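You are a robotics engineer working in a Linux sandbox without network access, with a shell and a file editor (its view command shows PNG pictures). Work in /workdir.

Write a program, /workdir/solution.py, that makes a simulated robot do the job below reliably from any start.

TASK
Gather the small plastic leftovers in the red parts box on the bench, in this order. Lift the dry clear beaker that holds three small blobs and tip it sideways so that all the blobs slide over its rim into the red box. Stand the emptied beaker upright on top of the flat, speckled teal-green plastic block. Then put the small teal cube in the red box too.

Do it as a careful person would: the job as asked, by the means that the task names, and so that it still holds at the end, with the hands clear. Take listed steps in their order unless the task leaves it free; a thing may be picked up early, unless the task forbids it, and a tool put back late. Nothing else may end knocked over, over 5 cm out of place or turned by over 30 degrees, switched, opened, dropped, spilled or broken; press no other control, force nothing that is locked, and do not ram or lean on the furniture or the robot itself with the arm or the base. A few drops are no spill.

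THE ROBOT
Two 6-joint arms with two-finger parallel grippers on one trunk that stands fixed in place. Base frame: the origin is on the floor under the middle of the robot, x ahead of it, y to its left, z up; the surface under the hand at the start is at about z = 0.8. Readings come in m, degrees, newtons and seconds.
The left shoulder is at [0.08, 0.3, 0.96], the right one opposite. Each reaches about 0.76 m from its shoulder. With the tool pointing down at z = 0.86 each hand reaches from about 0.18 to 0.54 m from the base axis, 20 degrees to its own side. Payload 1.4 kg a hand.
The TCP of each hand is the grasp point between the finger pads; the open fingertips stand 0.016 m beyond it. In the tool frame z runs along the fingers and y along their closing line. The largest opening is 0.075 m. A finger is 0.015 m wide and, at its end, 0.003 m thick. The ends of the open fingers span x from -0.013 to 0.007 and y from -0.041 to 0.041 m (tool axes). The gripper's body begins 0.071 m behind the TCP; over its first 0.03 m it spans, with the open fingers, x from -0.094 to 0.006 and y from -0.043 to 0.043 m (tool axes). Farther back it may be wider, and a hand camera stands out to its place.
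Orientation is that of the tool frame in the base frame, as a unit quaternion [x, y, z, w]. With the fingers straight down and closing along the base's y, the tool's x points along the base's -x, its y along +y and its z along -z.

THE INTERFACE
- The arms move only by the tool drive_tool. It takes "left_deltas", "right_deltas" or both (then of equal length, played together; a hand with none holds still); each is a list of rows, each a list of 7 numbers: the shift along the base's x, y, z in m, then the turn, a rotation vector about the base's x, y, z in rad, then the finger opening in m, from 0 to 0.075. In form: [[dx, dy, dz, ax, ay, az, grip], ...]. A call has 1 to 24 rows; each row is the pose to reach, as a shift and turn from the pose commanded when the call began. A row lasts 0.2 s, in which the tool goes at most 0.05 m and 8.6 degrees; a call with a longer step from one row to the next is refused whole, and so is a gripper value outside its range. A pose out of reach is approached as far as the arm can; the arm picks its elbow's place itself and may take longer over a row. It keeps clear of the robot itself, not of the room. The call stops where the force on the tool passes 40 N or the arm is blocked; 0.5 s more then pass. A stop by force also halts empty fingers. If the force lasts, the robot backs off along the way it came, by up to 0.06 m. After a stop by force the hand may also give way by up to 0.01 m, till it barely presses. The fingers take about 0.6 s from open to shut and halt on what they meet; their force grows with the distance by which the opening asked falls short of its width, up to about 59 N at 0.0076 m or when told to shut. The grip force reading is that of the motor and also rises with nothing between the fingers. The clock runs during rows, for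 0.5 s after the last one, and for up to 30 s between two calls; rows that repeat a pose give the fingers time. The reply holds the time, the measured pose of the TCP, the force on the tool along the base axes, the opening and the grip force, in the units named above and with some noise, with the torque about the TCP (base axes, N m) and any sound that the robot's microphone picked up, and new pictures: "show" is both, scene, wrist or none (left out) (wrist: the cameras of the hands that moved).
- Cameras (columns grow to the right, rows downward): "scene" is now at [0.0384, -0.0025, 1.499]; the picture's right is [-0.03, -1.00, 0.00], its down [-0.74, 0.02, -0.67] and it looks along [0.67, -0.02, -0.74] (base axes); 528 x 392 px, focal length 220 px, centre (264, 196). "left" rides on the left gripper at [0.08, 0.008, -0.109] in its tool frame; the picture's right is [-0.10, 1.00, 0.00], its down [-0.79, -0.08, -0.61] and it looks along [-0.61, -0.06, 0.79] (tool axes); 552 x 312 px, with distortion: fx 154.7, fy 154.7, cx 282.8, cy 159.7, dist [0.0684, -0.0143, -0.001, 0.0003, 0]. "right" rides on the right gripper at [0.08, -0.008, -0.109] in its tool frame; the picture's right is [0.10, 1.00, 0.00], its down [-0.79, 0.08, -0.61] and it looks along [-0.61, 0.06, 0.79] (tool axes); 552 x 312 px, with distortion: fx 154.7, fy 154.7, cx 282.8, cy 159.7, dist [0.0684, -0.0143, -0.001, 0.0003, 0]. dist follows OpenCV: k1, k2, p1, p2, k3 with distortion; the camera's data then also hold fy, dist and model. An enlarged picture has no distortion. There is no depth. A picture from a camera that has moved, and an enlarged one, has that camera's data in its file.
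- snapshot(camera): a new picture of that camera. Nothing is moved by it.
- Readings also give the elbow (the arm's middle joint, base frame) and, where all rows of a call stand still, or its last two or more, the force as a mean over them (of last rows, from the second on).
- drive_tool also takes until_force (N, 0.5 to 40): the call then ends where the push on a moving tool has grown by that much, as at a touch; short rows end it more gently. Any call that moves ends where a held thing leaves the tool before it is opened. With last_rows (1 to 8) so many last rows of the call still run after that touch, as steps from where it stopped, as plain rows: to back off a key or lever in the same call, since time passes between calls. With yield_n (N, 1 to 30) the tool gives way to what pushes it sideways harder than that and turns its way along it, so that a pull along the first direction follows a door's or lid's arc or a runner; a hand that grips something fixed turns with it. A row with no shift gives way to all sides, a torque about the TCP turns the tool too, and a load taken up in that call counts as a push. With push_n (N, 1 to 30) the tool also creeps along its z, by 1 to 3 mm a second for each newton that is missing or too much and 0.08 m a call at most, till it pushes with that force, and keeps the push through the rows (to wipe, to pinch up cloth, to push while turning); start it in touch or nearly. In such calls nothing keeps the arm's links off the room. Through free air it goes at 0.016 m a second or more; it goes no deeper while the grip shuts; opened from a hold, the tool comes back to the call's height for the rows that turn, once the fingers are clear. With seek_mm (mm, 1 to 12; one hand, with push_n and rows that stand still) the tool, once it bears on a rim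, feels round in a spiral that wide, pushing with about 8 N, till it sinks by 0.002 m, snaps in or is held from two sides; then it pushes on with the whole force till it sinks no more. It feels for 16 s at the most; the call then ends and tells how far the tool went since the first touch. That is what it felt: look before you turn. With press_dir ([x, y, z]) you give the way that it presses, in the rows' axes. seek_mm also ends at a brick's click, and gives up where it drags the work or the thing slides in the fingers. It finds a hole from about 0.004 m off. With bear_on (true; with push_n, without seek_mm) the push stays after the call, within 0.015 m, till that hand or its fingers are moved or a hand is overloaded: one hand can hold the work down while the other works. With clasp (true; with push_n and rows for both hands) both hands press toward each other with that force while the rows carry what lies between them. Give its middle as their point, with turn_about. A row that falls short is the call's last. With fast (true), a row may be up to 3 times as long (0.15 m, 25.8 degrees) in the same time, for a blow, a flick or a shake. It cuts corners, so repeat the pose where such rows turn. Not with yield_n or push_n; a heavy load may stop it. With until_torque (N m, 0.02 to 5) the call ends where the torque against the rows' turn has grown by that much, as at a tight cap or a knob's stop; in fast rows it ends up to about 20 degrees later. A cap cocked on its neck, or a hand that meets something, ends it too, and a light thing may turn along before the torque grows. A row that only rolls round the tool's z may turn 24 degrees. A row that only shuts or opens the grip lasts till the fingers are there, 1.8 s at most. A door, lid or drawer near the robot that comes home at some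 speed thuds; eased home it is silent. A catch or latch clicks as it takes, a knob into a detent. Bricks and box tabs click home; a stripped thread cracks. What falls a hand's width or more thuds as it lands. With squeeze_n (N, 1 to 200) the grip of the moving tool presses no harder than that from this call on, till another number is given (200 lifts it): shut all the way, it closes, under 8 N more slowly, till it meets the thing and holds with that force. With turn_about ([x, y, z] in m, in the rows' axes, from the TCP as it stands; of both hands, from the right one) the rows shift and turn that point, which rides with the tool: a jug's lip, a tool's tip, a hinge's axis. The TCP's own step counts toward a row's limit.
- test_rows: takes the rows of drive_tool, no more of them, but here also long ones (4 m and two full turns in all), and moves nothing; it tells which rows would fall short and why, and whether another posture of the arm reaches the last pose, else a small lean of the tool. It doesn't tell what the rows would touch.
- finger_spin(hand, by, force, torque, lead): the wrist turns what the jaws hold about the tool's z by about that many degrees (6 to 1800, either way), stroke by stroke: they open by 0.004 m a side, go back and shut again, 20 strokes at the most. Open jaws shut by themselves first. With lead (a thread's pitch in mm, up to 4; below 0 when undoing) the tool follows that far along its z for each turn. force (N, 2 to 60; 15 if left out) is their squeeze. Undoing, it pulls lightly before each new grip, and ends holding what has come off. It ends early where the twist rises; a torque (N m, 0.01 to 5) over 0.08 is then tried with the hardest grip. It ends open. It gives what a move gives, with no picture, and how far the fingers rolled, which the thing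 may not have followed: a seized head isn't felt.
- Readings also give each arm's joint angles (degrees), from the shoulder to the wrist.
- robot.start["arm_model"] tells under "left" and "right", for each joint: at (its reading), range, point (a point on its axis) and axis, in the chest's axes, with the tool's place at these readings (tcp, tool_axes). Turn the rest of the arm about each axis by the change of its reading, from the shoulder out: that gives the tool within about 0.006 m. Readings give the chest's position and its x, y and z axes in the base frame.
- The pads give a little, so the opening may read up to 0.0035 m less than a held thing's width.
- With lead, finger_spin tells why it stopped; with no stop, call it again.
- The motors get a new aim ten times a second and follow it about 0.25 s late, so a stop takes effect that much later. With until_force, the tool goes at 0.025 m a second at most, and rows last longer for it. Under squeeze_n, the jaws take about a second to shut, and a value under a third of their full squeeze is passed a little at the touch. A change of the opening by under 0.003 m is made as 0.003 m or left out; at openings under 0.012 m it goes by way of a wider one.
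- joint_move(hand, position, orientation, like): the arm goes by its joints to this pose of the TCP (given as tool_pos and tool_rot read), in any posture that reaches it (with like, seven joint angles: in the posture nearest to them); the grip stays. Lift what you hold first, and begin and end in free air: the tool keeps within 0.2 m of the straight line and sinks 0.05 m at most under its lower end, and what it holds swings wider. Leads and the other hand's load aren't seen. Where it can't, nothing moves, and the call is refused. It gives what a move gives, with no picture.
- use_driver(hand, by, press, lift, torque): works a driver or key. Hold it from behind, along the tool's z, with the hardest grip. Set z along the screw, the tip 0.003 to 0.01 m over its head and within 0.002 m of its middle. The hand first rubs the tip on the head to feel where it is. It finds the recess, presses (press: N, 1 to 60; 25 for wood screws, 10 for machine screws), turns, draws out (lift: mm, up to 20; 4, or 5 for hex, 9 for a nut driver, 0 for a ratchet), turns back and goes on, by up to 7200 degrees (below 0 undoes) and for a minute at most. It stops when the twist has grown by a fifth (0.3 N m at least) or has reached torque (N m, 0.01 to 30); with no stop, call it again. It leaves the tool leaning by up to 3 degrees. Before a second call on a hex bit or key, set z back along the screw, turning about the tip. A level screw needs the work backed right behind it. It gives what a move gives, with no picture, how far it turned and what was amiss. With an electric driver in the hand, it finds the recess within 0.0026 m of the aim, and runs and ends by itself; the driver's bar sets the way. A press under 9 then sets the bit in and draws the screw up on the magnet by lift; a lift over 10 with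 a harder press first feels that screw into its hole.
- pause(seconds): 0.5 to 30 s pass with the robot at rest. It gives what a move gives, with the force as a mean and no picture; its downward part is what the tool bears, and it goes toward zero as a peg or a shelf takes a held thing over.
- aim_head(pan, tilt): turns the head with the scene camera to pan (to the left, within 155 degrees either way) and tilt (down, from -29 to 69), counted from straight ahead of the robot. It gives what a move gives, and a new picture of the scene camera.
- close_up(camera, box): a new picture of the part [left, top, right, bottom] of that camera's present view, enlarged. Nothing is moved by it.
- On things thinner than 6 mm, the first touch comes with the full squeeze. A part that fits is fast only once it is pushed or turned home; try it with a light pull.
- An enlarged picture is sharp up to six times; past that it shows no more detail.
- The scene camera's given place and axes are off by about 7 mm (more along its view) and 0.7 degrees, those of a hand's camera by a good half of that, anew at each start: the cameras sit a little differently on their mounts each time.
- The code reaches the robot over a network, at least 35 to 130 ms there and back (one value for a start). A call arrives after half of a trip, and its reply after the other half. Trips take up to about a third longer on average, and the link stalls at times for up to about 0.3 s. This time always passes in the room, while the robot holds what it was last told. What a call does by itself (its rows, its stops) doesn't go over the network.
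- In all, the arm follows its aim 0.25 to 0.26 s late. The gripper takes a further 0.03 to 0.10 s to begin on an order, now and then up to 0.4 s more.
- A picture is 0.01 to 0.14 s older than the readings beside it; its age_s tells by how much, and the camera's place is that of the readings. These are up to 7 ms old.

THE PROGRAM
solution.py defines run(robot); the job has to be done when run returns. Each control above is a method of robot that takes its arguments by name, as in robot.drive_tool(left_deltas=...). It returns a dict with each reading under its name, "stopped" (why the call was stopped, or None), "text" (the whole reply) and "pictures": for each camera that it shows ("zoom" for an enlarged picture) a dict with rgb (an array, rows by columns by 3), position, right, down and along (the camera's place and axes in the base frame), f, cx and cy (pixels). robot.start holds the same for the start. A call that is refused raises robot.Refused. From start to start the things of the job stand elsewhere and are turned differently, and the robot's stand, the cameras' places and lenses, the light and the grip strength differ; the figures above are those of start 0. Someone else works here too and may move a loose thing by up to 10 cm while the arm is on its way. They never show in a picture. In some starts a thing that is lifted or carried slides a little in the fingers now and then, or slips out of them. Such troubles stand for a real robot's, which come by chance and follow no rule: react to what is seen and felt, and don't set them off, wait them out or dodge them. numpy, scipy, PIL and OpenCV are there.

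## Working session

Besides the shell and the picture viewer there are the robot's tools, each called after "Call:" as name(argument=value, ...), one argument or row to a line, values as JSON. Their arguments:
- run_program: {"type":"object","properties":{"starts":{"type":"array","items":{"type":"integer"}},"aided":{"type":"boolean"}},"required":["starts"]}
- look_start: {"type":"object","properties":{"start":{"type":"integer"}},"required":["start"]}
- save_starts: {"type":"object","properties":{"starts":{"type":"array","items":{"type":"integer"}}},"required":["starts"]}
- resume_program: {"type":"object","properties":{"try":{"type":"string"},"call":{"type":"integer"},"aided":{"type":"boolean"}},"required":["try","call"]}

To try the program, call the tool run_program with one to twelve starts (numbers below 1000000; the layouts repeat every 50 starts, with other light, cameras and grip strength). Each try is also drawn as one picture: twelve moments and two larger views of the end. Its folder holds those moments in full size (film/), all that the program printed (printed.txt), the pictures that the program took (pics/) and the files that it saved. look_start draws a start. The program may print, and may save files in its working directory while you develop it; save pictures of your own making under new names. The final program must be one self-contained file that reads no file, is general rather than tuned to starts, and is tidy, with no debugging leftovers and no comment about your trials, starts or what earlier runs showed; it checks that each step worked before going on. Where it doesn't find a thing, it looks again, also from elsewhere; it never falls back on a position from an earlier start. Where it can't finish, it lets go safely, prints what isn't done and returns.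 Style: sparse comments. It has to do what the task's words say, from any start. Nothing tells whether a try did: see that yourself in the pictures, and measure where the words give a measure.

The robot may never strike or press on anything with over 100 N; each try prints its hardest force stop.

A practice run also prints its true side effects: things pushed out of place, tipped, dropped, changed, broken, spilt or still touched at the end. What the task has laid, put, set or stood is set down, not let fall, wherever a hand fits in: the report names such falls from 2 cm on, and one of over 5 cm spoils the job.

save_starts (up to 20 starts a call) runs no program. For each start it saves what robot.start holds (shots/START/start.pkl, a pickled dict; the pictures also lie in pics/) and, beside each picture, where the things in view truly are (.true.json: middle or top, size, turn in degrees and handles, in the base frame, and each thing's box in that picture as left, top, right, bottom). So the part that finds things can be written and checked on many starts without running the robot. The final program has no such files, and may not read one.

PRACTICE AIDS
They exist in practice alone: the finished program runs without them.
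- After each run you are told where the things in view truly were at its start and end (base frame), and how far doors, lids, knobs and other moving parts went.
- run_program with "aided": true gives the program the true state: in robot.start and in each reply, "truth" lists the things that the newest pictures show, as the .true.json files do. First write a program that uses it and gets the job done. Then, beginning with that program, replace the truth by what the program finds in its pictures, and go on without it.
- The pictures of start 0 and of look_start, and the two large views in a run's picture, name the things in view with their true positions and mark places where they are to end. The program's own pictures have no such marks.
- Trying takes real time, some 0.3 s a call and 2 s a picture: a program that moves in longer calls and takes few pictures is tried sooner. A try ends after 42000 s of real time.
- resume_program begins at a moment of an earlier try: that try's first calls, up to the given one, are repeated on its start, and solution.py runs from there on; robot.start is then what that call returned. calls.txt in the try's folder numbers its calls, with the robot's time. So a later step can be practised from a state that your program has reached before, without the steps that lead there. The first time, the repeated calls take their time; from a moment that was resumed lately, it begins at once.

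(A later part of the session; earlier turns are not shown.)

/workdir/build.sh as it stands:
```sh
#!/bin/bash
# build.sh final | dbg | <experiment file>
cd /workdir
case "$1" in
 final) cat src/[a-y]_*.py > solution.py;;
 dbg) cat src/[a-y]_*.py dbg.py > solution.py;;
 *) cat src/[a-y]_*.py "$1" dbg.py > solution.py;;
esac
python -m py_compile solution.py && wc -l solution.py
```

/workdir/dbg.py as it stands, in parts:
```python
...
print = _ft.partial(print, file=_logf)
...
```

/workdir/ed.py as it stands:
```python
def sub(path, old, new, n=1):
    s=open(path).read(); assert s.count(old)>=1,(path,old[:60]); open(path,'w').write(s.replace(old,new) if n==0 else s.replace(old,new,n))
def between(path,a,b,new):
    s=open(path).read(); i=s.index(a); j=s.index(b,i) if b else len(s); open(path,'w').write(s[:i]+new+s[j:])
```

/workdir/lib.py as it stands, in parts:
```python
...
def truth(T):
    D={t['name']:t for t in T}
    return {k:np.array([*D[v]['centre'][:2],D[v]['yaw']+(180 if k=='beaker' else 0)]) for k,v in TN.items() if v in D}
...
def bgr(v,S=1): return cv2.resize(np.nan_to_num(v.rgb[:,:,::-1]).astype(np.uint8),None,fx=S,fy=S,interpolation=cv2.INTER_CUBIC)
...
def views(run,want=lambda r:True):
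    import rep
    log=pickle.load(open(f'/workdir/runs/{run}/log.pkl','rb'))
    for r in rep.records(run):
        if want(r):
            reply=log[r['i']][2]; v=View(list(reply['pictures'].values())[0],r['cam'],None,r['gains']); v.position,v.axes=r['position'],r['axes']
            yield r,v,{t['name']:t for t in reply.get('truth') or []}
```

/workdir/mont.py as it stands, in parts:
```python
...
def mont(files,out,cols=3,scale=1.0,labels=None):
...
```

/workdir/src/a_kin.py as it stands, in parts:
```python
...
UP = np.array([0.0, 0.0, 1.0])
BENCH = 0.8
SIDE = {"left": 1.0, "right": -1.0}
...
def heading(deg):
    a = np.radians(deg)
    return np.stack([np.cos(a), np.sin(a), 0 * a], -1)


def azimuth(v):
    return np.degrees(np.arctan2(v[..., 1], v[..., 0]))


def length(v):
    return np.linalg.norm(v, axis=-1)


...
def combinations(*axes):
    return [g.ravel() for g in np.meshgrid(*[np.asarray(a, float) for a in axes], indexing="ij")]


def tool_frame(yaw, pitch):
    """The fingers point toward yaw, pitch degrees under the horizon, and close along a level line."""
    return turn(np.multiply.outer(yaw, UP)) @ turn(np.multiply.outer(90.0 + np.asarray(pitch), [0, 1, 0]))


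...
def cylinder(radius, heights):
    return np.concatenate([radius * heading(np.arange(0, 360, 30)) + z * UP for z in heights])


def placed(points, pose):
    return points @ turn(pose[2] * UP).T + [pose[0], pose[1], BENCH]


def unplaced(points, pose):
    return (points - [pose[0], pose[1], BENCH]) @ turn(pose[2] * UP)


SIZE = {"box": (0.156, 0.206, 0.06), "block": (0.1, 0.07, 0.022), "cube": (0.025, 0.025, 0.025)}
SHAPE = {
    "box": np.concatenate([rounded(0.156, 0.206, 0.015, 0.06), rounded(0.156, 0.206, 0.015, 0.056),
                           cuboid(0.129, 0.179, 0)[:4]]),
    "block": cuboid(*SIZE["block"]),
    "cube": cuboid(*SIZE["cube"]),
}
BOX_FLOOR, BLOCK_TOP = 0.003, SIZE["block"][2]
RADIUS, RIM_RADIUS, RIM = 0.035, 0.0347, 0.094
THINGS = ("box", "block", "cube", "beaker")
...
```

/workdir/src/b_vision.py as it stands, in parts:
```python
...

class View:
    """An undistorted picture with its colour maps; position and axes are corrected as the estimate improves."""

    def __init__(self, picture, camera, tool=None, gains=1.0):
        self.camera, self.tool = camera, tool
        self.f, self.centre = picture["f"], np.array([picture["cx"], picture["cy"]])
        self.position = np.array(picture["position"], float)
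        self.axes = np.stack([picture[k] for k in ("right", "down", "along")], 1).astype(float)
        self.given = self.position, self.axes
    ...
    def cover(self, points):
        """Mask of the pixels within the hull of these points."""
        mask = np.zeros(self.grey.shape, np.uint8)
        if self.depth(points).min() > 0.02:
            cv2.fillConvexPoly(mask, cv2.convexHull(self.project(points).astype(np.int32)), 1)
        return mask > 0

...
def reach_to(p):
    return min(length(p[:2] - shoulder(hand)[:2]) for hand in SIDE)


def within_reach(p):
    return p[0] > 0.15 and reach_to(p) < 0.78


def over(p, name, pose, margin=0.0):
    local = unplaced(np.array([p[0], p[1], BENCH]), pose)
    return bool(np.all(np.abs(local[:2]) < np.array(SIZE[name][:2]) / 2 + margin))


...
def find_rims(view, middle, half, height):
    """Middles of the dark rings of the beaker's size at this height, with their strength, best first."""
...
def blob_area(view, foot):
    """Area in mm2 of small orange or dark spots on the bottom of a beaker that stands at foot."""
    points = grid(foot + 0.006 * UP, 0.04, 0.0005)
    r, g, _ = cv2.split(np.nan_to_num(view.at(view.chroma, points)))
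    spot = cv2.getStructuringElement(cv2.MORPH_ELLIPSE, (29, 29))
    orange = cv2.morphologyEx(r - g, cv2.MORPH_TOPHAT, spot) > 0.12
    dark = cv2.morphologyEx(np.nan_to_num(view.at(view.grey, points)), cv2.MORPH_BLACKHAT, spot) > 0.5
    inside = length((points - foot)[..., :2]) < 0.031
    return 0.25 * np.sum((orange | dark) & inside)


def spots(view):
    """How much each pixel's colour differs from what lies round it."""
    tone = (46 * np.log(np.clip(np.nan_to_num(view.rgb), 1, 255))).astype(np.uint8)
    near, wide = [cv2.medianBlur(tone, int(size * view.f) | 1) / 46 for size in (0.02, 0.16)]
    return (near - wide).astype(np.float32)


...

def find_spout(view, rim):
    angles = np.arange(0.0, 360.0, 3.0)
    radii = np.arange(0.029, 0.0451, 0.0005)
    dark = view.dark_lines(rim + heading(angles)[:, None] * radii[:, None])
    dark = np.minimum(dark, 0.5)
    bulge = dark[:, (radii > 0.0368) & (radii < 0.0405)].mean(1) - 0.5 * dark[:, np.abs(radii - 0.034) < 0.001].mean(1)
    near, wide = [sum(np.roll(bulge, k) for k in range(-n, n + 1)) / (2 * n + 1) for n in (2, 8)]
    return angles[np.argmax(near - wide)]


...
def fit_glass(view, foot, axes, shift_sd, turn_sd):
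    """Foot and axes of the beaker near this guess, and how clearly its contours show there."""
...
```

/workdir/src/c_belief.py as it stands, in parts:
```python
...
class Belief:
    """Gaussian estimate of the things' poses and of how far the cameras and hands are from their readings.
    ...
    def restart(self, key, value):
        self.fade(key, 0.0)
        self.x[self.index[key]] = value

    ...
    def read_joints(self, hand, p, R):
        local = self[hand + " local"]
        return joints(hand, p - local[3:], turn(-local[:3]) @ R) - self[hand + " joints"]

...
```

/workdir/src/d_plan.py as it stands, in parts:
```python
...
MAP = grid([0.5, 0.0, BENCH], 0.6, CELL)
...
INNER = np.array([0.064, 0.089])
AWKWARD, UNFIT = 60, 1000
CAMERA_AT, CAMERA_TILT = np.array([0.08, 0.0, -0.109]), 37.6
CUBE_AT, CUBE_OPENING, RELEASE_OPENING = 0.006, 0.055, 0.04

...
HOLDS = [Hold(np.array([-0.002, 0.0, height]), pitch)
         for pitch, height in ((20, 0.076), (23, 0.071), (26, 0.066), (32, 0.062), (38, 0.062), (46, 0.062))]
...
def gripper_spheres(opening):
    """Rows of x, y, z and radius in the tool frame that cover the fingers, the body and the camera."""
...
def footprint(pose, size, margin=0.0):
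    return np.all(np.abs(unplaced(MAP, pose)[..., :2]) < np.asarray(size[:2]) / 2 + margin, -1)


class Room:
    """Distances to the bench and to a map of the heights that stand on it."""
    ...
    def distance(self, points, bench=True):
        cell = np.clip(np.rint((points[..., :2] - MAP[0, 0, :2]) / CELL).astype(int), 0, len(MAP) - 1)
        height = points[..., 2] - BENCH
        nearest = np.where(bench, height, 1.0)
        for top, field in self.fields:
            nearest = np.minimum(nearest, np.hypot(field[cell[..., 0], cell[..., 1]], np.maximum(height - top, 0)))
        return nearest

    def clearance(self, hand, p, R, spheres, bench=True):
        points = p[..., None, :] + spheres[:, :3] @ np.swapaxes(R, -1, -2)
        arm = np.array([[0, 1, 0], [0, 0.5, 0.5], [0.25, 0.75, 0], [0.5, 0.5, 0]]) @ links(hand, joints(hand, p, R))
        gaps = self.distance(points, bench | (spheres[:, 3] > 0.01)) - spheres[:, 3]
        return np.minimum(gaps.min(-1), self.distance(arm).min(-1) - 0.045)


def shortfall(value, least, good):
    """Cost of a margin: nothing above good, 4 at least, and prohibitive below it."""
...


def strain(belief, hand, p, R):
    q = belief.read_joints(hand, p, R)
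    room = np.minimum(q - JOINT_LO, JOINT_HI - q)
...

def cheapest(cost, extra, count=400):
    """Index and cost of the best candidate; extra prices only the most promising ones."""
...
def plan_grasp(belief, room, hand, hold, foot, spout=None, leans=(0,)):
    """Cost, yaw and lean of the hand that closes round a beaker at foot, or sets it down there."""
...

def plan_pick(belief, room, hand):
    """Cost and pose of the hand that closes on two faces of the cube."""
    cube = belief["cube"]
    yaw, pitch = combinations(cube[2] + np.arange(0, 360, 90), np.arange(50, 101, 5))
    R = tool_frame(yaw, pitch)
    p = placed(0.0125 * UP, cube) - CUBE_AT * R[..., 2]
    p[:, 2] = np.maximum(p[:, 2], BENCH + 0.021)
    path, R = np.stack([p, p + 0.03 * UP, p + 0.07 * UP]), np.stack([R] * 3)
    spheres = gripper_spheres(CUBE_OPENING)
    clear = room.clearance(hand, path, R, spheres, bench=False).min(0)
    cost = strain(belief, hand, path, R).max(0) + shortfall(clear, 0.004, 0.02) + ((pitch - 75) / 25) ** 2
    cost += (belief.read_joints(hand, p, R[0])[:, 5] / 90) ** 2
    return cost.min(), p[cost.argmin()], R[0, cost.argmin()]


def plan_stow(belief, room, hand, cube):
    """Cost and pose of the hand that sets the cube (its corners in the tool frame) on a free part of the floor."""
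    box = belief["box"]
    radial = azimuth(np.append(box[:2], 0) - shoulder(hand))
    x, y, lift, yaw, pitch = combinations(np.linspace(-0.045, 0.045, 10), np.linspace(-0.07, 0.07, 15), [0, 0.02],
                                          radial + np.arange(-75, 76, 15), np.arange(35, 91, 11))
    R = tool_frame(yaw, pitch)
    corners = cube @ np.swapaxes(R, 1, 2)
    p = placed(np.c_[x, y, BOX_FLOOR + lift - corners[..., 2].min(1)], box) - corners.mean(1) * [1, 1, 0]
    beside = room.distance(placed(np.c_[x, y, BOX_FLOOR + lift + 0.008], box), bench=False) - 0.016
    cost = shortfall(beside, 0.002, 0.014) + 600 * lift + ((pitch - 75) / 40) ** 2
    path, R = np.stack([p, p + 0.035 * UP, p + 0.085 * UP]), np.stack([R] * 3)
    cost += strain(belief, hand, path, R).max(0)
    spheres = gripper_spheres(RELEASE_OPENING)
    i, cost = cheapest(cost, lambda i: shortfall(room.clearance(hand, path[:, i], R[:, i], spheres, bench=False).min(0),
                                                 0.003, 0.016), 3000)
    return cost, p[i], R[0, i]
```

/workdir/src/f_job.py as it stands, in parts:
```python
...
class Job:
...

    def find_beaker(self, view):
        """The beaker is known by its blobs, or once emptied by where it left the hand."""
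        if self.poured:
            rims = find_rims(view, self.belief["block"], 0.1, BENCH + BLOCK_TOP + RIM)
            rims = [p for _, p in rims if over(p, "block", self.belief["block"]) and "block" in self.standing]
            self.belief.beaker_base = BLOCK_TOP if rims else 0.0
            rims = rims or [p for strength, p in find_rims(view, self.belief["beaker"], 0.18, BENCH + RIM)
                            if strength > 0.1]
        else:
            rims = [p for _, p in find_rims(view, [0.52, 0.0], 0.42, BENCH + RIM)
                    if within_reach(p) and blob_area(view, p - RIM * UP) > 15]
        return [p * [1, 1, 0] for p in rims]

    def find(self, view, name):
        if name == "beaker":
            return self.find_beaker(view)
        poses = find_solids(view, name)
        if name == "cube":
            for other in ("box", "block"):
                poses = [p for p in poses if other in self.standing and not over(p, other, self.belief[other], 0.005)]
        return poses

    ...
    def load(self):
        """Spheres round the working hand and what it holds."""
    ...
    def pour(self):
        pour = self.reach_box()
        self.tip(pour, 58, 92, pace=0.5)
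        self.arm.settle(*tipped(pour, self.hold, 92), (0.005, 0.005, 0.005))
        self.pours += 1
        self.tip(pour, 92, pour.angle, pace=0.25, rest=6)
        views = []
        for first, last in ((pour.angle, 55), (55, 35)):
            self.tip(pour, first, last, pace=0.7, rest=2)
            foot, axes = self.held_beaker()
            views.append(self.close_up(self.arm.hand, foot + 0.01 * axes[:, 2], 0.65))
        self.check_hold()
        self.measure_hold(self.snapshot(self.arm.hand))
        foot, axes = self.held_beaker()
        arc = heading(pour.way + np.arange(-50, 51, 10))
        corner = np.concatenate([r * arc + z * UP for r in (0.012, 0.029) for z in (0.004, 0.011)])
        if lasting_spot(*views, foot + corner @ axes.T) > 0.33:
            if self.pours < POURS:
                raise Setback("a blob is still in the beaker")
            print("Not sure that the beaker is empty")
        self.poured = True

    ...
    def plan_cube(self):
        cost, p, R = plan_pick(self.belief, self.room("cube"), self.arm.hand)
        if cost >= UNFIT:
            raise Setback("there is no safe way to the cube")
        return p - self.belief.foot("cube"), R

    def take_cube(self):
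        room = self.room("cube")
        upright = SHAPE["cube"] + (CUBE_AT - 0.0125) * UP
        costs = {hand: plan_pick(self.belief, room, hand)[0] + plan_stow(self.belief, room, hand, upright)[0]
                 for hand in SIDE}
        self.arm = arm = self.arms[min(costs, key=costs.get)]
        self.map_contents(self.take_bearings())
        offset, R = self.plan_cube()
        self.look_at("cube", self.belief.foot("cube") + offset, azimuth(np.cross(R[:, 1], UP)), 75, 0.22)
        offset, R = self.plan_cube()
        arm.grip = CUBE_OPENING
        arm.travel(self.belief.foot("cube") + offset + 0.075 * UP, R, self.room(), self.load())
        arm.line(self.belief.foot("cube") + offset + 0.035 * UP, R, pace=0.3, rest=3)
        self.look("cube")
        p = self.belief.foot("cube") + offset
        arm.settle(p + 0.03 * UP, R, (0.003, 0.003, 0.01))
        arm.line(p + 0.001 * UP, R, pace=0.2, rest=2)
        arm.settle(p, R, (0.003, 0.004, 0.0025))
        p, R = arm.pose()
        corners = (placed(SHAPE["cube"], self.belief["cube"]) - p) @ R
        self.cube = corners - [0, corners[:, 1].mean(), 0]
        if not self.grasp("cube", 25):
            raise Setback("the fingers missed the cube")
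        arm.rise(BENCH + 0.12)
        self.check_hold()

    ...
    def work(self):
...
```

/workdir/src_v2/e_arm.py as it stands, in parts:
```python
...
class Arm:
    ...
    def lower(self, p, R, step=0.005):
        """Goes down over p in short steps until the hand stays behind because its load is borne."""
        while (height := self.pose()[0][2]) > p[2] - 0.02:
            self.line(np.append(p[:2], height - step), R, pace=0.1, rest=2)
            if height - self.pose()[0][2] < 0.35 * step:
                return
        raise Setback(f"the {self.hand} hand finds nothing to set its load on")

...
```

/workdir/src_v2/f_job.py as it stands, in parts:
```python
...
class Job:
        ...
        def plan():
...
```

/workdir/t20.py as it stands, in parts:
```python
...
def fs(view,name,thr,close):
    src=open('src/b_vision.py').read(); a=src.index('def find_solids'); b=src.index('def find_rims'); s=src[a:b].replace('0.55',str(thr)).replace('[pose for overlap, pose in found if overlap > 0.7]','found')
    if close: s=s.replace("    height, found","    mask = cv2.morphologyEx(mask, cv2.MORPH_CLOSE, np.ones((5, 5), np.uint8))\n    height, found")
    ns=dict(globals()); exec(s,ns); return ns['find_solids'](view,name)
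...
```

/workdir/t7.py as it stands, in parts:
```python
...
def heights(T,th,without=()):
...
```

View /workdir/v/a.png

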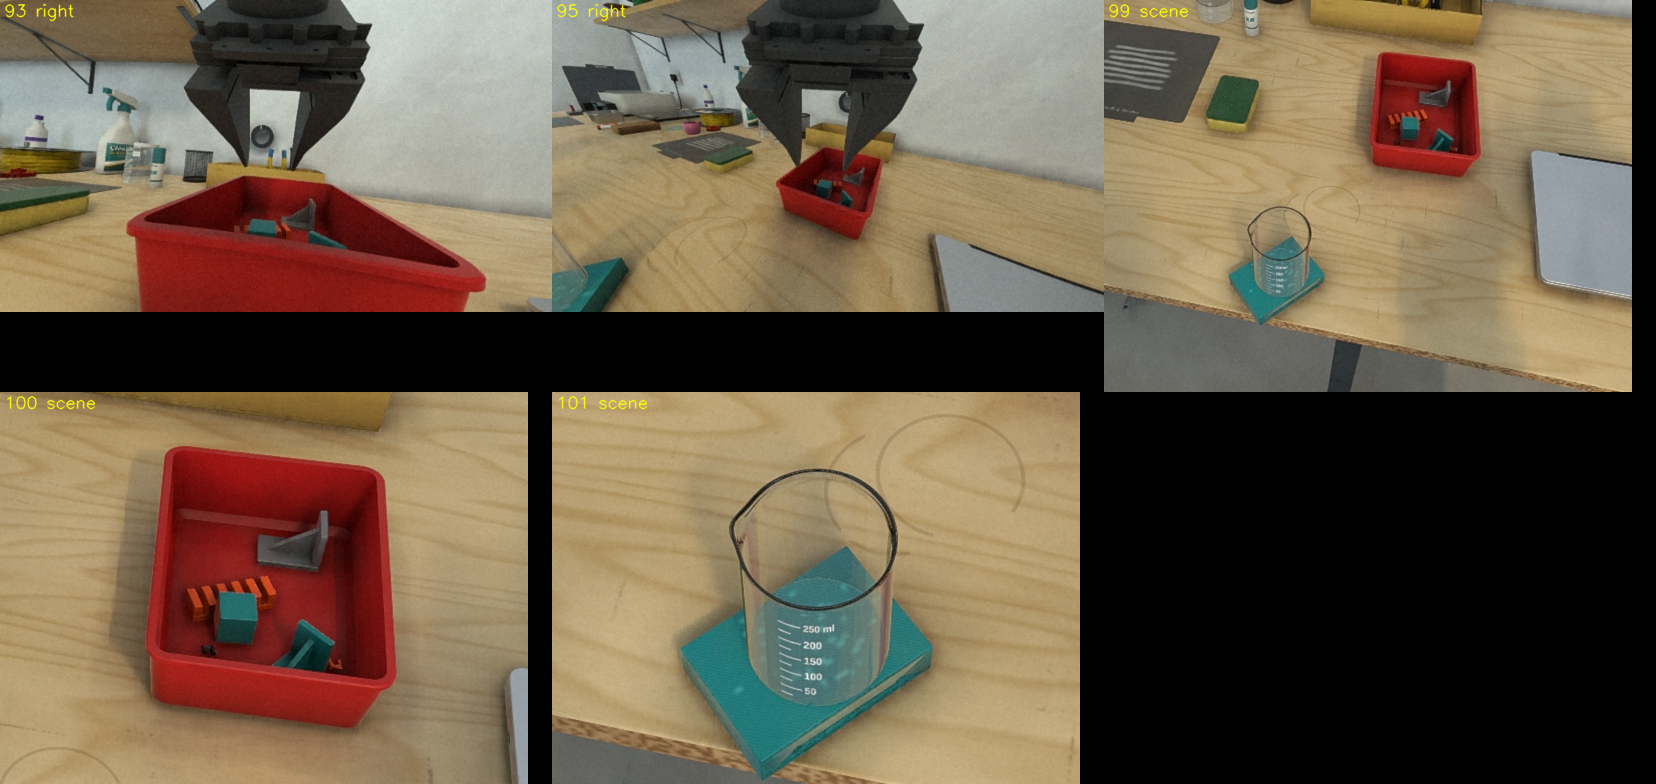

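```bash
cd /workdir && export OMP_NUM_THREADS=1 OPENBLAS_NUM_THREADS=1; python - <<'E'
from ed import *
P='src/d_plan.py'
between(P,'def plan_pick','def plan_stow','''def plan_pick(belief, room, hand):
    """Cost, pose and opening of the hand that closes on two faces of the cube."""
    cube, plans = belief["cube"], []
    face, skew, pitch, back, height = combinations(cube[2] + np.arange(0, 360, 90), np.arange(-24, 25, 12),
                                                   np.arange(40, 111, 7), (-0.004, 0.002, 0.007, 0.012), (0.021, 0.028))
    R = tool_frame(face + skew, pitch)
    p = placed(np.outer(height, UP), cube) - (back + CUBE_AT * np.cos(np.radians(pitch)))[:, None] * heading(face + skew)
    path, R = np.stack([p, p + 0.03 * UP, p + 0.07 * UP]), np.stack([R] * 3)
    cost = strain(belief, hand, path, R).max(0) + (belief.read_joints(hand, p, R[0])[:, 5] / 90) ** 2
    cost += ((pitch - 75) / 25) ** 2 + (skew / 8) ** 2 + ((back - 0.002) / 0.005) ** 2 + 600 * (height - 0.021)
    width = SIZE["cube"][0] * np.sqrt(2) * np.sin(np.radians(45 + np.abs(skew)))
    for opening in (0.055, 0.046, 0.04, 0.034):
        i, total = cheapest(cost + shortfall((opening - width) / 2, 0.004, 0.014), lambda i: shortfall(
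            room.clearance(hand, path[:, i], R[:, i], gripper_spheres(opening), bench=False).min(0), 0.002, 0.018), 2000)
        plans.append((total, p[i], R[0, i], opening))
    return min(plans, key=lambda plan: plan[0])


''')
sub(P,'CUBE_AT, CUBE_OPENING, RELEASE_OPENING = 0.006, 0.055, 0.04','CUBE_AT, RELEASE_OPENING = 0.006, 0.04')
E
cat > t22.py <<'E'
from t7 import *
rng=np.random.default_rng(1); what=sys.argv[1]; bad=0;n=0;costs=[]
for s in range(40):
    th=json.load(open(f'shots/{s}/pics/000_scene.true.json'))['things']; T0=truth(th); lx=[t for t in th if t['name']=='laptop'][0]['centre'][0]
    for k in range(int(sys.argv[2])):
        T=dict(T0); b=Belief()
        H=heights(T,th,('cube',) if what=='cube' else ())
        if what=='cube': H[length((MAP-np.r_[T['block'][:2],0])[...,:2])<0.039]=BLOCK_TOP+RIM
        room=Room(H)
        while True:
            q=T0[what]+np.r_[rng.uniform(.04,.1)*heading(rng.uniform(0,360))[:2],0]
            pts=placed(SHAPE['cube'] if what=='cube' else cylinder(.035,(0,)),q)*[1,1,0]+[0,0,BENCH]
            if room.distance(pts,bench=False).min()>.008 and q[0]>lx-.22 and reach_to(q)<max(reach_to(T0[what]),.6)+.02: break
        T[what]=q
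        for m in THINGS: b.restart(m,T[m])
        if what=='cube': c=min(plan_pick(b,room,h)[0] for h in SIDE)
        else: c=min(plan_grasp(b,room,h,Hd,np.r_[q[:2],BENCH],q[2])[0] for h in SIDE for Hd in HOLDS)
        n+=1; costs.append(c)
        if c>=UNFIT: bad+=1; print(s,np.round(q,3),'gap',round(room.distance(pts,bench=False).min(),3),'to box',np.round(unplaced(np.r_[q[:2],BENCH],T['box'])[:2],3),'to block',np.round(unplaced(np.r_[q[:2],BENCH],T['block'])[:2],3),round(c))
print(bad,n,np.percentile(costs,[50,90,97]))
E
time python t22.py cube 8; time python t22.py beaker 8
```

```text
0 320 [0.112  0.8687 2.7931]
28 [ 0.755  0.084 65.   ] gap 0.012 to box [0.021 0.282] to block [-0.117 -0.253] 1008
1 320 [0.     0.9237 1.7848]
real	2m59.639s
user	2m42.584s
sys	0m15.658s

real	0m37.677s
user	0m33.278s
sys	0m4.362s
```

```bash
cd /workdir && export OMP_NUM_THREADS=1 OPENBLAS_NUM_THREADS=1; cat > t23.py <<'E'
from t7 import *
import rep
ns,rb=rep.load('012_start10'); J=ns['Job']; job=J(rb); cnt=[0]
class Stop(Exception): pass
g=J.take_cube
def w(job):
    cnt[0]+=1
    if cnt[0]==2: raise Stop
    g(job)
J.take_cube=w
try: job.work()
except Stop: pass
room=job.room('cube'); print({n:job.belief[n] for n in job.standing})
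for h in SIDE:
    c,p,R,o=plan_pick(job.belief,room,h); print(h,round(c,1),p,azimuth(np.cross(R[:,1],UP)),np.degrees(np.arcsin(-R[2,2])),o,'old',ns['plan_pick'](job.belief,room,h)[0])
H=np.zeros(MAP.shape[:2])
for top,f in room.fields: H[f==0]=top
im=cv2.applyColorMap((H/.12*255).astype(np.uint8),cv2.COLORMAP_JET); im[footprint(job.belief['cube'],SIZE['cube'])]=255
cv2.imwrite('v/a.png',cv2.resize(im[120:420][::-1,::-1],None,fx=2,fy=2))
E
python t23.py
```

```text
{'box': array([  0.6654,  -0.0887, 133.0875]), 'block': array([  0.4412,   0.0849, 146.889 ]), 'cube': array([ 0.3595,  0.1029, 19.9315]), 'beaker': array([ 0.4473,  0.0817, 15.    ])}
left 4.4 [0.3497 0.0993 0.821 ] 19.931546011290553 54.00000000000002 0.055 old 4.545798799301071
right 4.1 [0.3497 0.0993 0.821 ] 19.931546011290553 54.00000000000002 0.055 old 1007.063773834306
```

View /workdir/v/a.png

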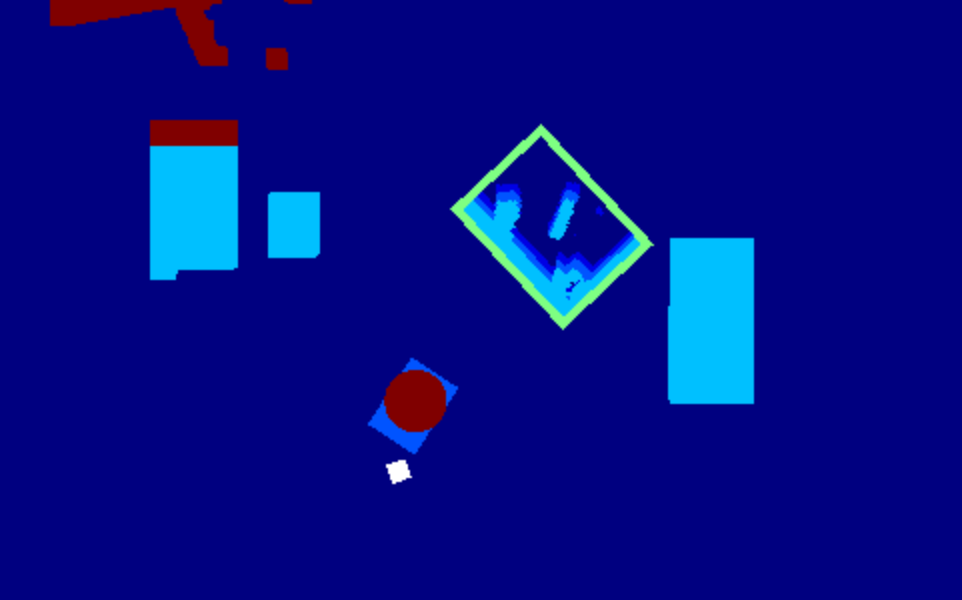

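```bash
cd /workdir && export OMP_NUM_THREADS=1 OPENBLAS_NUM_THREADS=1; python - <<'E'
from ed import *
P='src/d_plan.py'
sub(P,'''np.linspace(-0.07, 0.07, 15), [0, 0.02],
                                          radial + np.arange(-75, 76, 15), np.arange(35, 91, 11))''','''np.linspace(-0.07, 0.07, 15),
                                          (0, 0.007, 0.014, 0.024), radial + np.arange(-75, 76, 15),
                                          np.arange(35, 91, 7))''')
E
cat > t24.py <<'E'
from t7 import *
rng=np.random.default_rng(1); bad=0
for s in range(40):
    th=json.load(open(f'shots/{s}/pics/000_scene.true.json'))['things']; T0=truth(th); lx=[t for t in th if t['name']=='laptop'][0]['centre'][0]
    b=Belief()
    for m in THINGS: b.restart(m,T0[m])
    H=heights(T0,th,('cube',)); H[footprint(T0['box'],2*INNER+.006)]=0
    for t in th:
        if t['name'] in('printed bracket','cable comb'): H[footprint([*t['centre'][:2],t['yaw']],t['size'],.003)]=0.036 if 'bra' in t['name'] else 0.025
    H[length((MAP-np.r_[T0['block'][:2],0])[...,:2])<0.039]=BLOCK_TOP+RIM
    room=Room(H); cube=SHAPE["cube"] + (CUBE_AT - 0.0125) * UP; t0=time.time()
    st={h:plan_stow(b,room,h,cube) for h in SIDE}; t1=time.time()-t0; out=[]
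    if max(v[0] for v in st.values())>=UNFIT:
      for k in range(4):
        while True:
            q=T0['cube']+np.r_[rng.uniform(.06,.1)*heading(rng.uniform(0,360))[:2],0]
            pts=placed(SHAPE['cube'],q)*[1,1,0]+[0,0,BENCH]
            if room.distance(pts,bench=False).min()>.008 and q[0]>lx-.22: break
        b.restart('cube',q); out.append(round(min(plan_pick(b,room,h)[0] if st[h][0]<UNFIT else 1e4 for h in SIDE)))
    print(s,*[f"{h[0]} {v[0]:.0f} z{v[1][2]-.8:.3f} p{np.degrees(np.arcsin(-v[2][2,2])):.0f}" for h,v in st.items()],out,round(t1,1),end=' || ' if s%2==0 else '\n')
E
python t24.py
```

```text
0 l 13 z0.038 p35 r 4 z0.025 p70 [] 0.8 || 1 l 2018 z0.025 p56 r 5 z0.025 p49 [0, 0, 0, 0] 0.7
2 l 10 z0.031 p35 r 3 z0.025 p70 [] 0.7 || 3 l 4 z0.025 p63 r 2 z0.025 p70 [] 0.7
4 l 4 z0.025 p63 r 4 z0.025 p49 [] 0.7 || 5 l 1008 z0.024 p35 r 8 z0.032 p56 [0, 0, 0, 0] 0.7
6 l 9 z0.031 p35 r 4 z0.025 p63 [] 0.6 || 7 l 19 z0.049 p42 r 4 z0.025 p70 [] 0.6
8 l 14 z0.039 p42 r 6 z0.025 p56 [] 0.5 || 9 l 2018 z0.025 p56 r 7 z0.025 p42 [0, 0, 0, 0] 0.6
10 l 1012 z0.024 p35 r 11 z0.032 p49 [0, 1, 0, 1] 0.7 || 11 l 1009 z0.025 p42 r 13 z0.039 p42 [0, 0, 1, 0] 0.7
12 l 1012 z0.024 p35 r 8 z0.032 p49 [1, 0, 5, 0] 0.7 || 13 l 4 z0.025 p49 r 2 z0.025 p70 [] 0.7
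14 l 10 z0.031 p35 r 3 z0.024 p77 [] 0.6 || 15 l 22 z0.048 p35 r 3 z0.025 p56 [] 0.6
16 l 10 z0.031 p35 r 3 z0.025 p70 [] 0.5 || 17 l 17 z0.039 p42 r 4 z0.025 p49 [] 0.6
18 l 2015 z0.024 p35 r 4 z0.025 p63 [0, 0, 0, 0] 0.7 || 19 l 1008 z0.024 p35 r 5 z0.025 p63 [0, 0, 1, 2] 0.7
20 l 13 z0.039 p42 r 5 z0.025 p63 [] 0.7 || 21 l 11 z0.032 p49 r 2 z0.025 p70 [] 0.7
22 l 2018 z0.024 p77 r 6 z0.025 p42 [2, 2, 0, 1] 0.7 || 23 l 19 z0.049 p42 r 3 z0.025 p56 [] 0.7
24 l 19 z0.048 p35 r 2 z0.025 p70 [] 0.6 || 25 l 2015 z0.024 p35 r 6 z0.025 p42 [0, 0, 0, 0] 0.5
26 l 17 z0.039 p42 r 4 z0.025 p63 [] 0.6 || 27 l 4 z0.025 p42 r 3 z0.025 p56 [] 0.7
28 l 2018 z0.025 p49 r 8 z0.031 p35 [0, 0, 0, 1] 0.6 || 29 l 18 z0.039 p42 r 3 z0.025 p49 [] 0.7
30 l 2018 z0.025 p56 r 10 z0.031 p35 [0, 0, 0, 0] 0.6 || 31 l 1012 z0.024 p35 r 19 z0.049 p42 [0, 0, 0, 0] 0.6
32 l 2017 z0.025 p70 r 20 z0.048 p35 [1, 5, 0, 0] 0.6 || 33 l 1013 z0.024 p35 r 9 z0.032 p49 [1, 0, 0, 1] 0.5
34 l 2017 z0.025 p56 r 6 z0.025 p63 [0, 0, 0, 0] 0.7 || 35 l 20 z0.049 p42 r 2 z0.025 p70 [] 0.6
36 l 2015 z0.025 p70 r 14 z0.039 p42 [0, 0, 0, 1] 0.5 || 37 l 1011 z0.024 p35 r 6 z0.025 p42 [0, 0, 0, 0] 0.6
38 l 11 z0.031 p35 r 4 z0.025 p56 [] 0.6 || 39 l 11 z0.032 p49 r 3 z0.025 p63 [] 0.6
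```

```bash
cd /workdir && export OMP_NUM_THREADS=1 OPENBLAS_NUM_THREADS=1; python - <<'E'
from ed import *
V='src/b_vision.py'
between(V,'def spots(view):','def find_spout','''def disc(width):
    return cv2.getStructuringElement(cv2.MORPH_ELLIPSE, (int(width) | 1,) * 2)


def spots(view):
    """How much each pixel's colour differs from what lies round it, once the thin white print is rubbed out."""
    tone = (46 * np.log(np.clip(np.nan_to_num(view.rgb), 1, 255))).astype(np.uint8)
    tone = cv2.morphologyEx(tone, cv2.MORPH_OPEN, disc(0.035 * view.f))
    near, wide = [cv2.medianBlur(tone, int(size * view.f) | 1) / 46 for size in (0.02, 0.16)]
    return (near - wide).astype(np.float32)


def lasting_spot(first, second, points):
    """Strength of the clearest spot among these points that two views show alike against different backgrounds."""
    a, b = spots(first), spots(second)
    alike = ((a * b).sum(-1) > 0) & (length(first.chroma - second.chroma) < 0.05)
    return (cv2.erode(np.minimum(length(a), length(b)) * alike, disc(0.02 * second.f)) * second.cover(points)).max()


''')
sub(V,'''    spot = cv2.getStructuringElement(cv2.MORPH_ELLIPSE, (29, 29))
    orange = cv2.morphologyEx(r - g, cv2.MORPH_TOPHAT, spot) > 0.12
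    dark = cv2.morphologyEx(np.nan_to_num(view.at(view.grey, points)), cv2.MORPH_BLACKHAT, spot) > 0.5''','''    orange = cv2.morphologyEx(r - g, cv2.MORPH_TOPHAT, disc(29)) > 0.12
    dark = cv2.morphologyEx(np.nan_to_num(view.at(view.grey, points)), cv2.MORPH_BLACKHAT, disc(29)) > 0.5''')
s=open(V).read(); d='''def disc(width):
    return cv2.getStructuringElement(cv2.MORPH_ELLIPSE, (int(width) | 1,) * 2)


'''
s=s.replace(d,'').replace('class View:',d+'class View:'); open(V,'w').write(s)
J='src/f_job.py'
between(J,'    def find_beaker','    def find(self','''    def find_beaker(self, view):
        """The beaker is known by its blobs, or once it has been tipped by where it left the hand."""
        rims, self.belief.beaker_base = [], 0.0
        if self.poured and "block" in self.standing:
            rims = [p for _, p in find_rims(view, self.belief["block"], 0.1, BENCH + BLOCK_TOP + RIM)
                    if over(p, "block", self.belief["block"])]
            self.belief.beaker_base = BLOCK_TOP if rims else 0.0
        if not self.poured:
            rims = [p for _, p in find_rims(view, [0.52, 0.0], 0.42, BENCH + RIM)
                    if within_reach(p) and blob_area(view, p - RIM * UP) > 15]
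        if self.pours and not rims:
            rims = [p for strength, p in find_rims(view, self.belief["beaker"], 0.2, BENCH + RIM)
                    if within_reach(p) and strength > 0.1]
        return [p * [1, 1, 0] for p in rims]

''')
sub(J,'''        cost, p, R = plan_pick(self.belief, self.room("cube"), self.arm.hand)''','''        cost, p, R, self.arm.grip = plan_pick(self.belief, self.room("cube"), self.arm.hand)''')
sub(J,'''        arm.grip = CUBE_OPENING
''','')
sub('src/e_arm.py','> p[2] - 0.02:','> p[2] - 0.035:')
E
cat > t19.py <<'E'
from lib import *
import re
ims=[];lab=[]
for run in sys.argv[1].split(','):
    txt=open(f'runs/{run}/log.txt').read(); old=run<'012'
    if old: ways=[float(w) for w in re.findall(r"  pour .*float64\(([-\d.]+)\)\)",txt)]
    else: ways=[float(re.findall(r"  pour .*\[ *[-\d.]+ +([-\d.]+) +[\d.]+\]",part)[-1]) for part in txt.split('  spot')[:-1]]
    at,pitch=np.array([-.002,0,.066]),None; V=[]
    for r,v,T in views(run,lambda r:r['held']=='beaker' and r['cam']!='scene' and (r['i']<68 or not old)):
        if not old: at,pitch=r['hold']
        pitch=r['pitch'] if pitch is None else pitch
        p,R=r['tool']; a=R@tool_frame(0.,pitch).T; f=p-a@at
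        if old:
            f,a,s=fit_glass(v,f,a,(.005,.001,.007),(.7,7.)); at=(p-f)@a*[1,0,1]; pitch=-np.degrees(np.arcsin(R[:,2]@a[:,2]))
        if r['kind']=='close_up': V.append((v,f,a))
    out=[]
    for k in range(0,len(V)-1,2):
        v,f,a=V[k+1]; way=ways[min(k//(4 if old else 2),len(ways)-1)]
        arc=heading(way+np.arange(-50,51,10.)); pts=np.concatenate([r*arc+z*UP for r in (0.012,0.029) for z in (0.004,0.011)])
        A,B=spots(V[k][0]),spots(v); m=v.cover(f+pts@a.T)
        S=np.minimum(length(A),length(B))*((A*B).sum(-1)>0)*(length(v.chroma-V[k][0].chroma)<0.05)
        E=cv2.erode(S,disc(.02*v.f))*m
        n,l,st,_=cv2.connectedComponentsWithStats((E>0.15).astype(np.uint8))
        out.append([round(float(E[l==j].max()),2) for j in range(1,n)] or round(float(E.max()),2))
        ys,xs=np.where(m); y0,x0=max(int(ys.mean())-45,0),max(int(xs.mean())-60,0); c=lambda im:np.ascontiguousarray(im[y0:y0+90,x0:x0+120][::-1,::-1])
        im=bgr(v); cv2.drawContours(im,cv2.findContours(m.astype(np.uint8),0,1)[0],-1,(0,255,0),1)
        if E.max()>.2: ims.append(np.concatenate([c(im),c(bgr(V[k][0])),cv2.cvtColor(c(np.clip(S*255,0,255).astype(np.uint8)),cv2.COLOR_GRAY2BGR)],1)); lab.append(run[9:])
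    print(run,ways,out)
mont(ims,'v/a.png',3,1.4,lab)
E
python t19.py 011_start1,011_start3,011_start10,011_start11,011_start5,012_start28,012_start31,012_start1,012_start33,012_start11
```

```text
011_start1 [-40.0, -40.0, -40.0] [[0.56, 1.02], 0.06, 0.0, 0.0, 0.0, 0.0]
011_start3 [50.0, -40.0, 40.0] [[1.02, 0.77], [0.22, 0.16, 0.16], 0.11, 0.09, [0.31, 0.24], [0.29]]
011_start10 [-90.0, -100.0, -100.0, -100.0] [[0.21, 0.78, 0.64], 0.15, 0.03, 0.11, 0.07, 0.08]
011_start11 [-100.0, -100.0, 100.0] [[1.22, 1.02, 0.19, 0.19, 1.13], [0.2], 0.08, 0.1, 0.03, 0.03]
011_start5 [-50.0, -40.0, -40.0] [[1.3], 0.09, 0.08, 0.07, 0.07, 0.05]
012_start28 [40.0, 40.0, 40.0] [[0.19], [0.25, 0.42], 0.07]
012_start31 [50.0, 50.0] [0.09, 0.14]
012_start1 [-40.0] [0.05]
012_start33 [50.0] [0.05]
012_start11 [-60.0] [[0.17, 0.15]]
```

View /workdir/v/a.png

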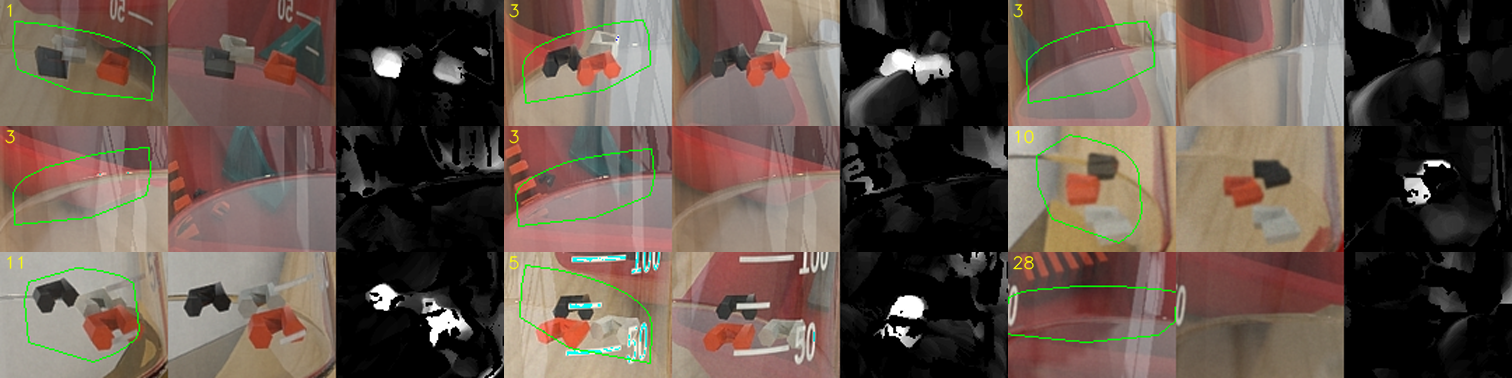

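```bash
cd /workdir && sed -i 's/corner @ axes.T) > 0.33/corner @ axes.T) > 0.5/' src/f_job.py && ./build.sh dbg && cat > sm.py <<'E'
import pickle,sys,glob,re,numpy as np
# one line per run: final truth relations + key numbers
for d in sorted(glob.glob(f'runs/{sys.argv[1]}_start*'),key=lambda s:int(s.split('start')[1])):
    L=pickle.load(open(d+'/log.pkl','rb')); txt=open(d+'/log.txt').read(); T={}; T0={}
    for n,k,r in L:
        if isinstance(r,dict):
            for t in r.get('truth') or []: T[t['name']]=t; T0.setdefault(t['name'],t)
    s=d[5:]
    if T:
        c=lambda n:np.array(T[n]['centre']); b=T['red parts box']; a=np.radians(b['yaw']); q=(c('test cube')-c('red parts box'))[:2]@np.array([[np.cos(a),-np.sin(a)],[np.sin(a),np.cos(a)]])
        s+=f" off {np.linalg.norm((c('lab beaker')-c('printed block'))[:2])*1e3:.0f} z{c('lab beaker')[2]} cube {np.round(q*1e3)} z{c('test cube')[2]} boxmv {np.linalg.norm(c('red parts box')-T0['red parts box']['centre'])*1e3:.0f}"
    f=lambda p:re.findall(p,txt)
    s+=f" spot {f(r'spot ([\d.]+)')} clar {min(map(float,f(r'clarity ([\d.]+)')),default=0)} pour {[x.split() for x in f(r'  pour .*\] \[(.*)\]')][-1:]} stow {f(r'  stow ([\d.]+)')[-1:]}".replace("'","")
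    print(s)
E
```

```text
1494 solution.py
```

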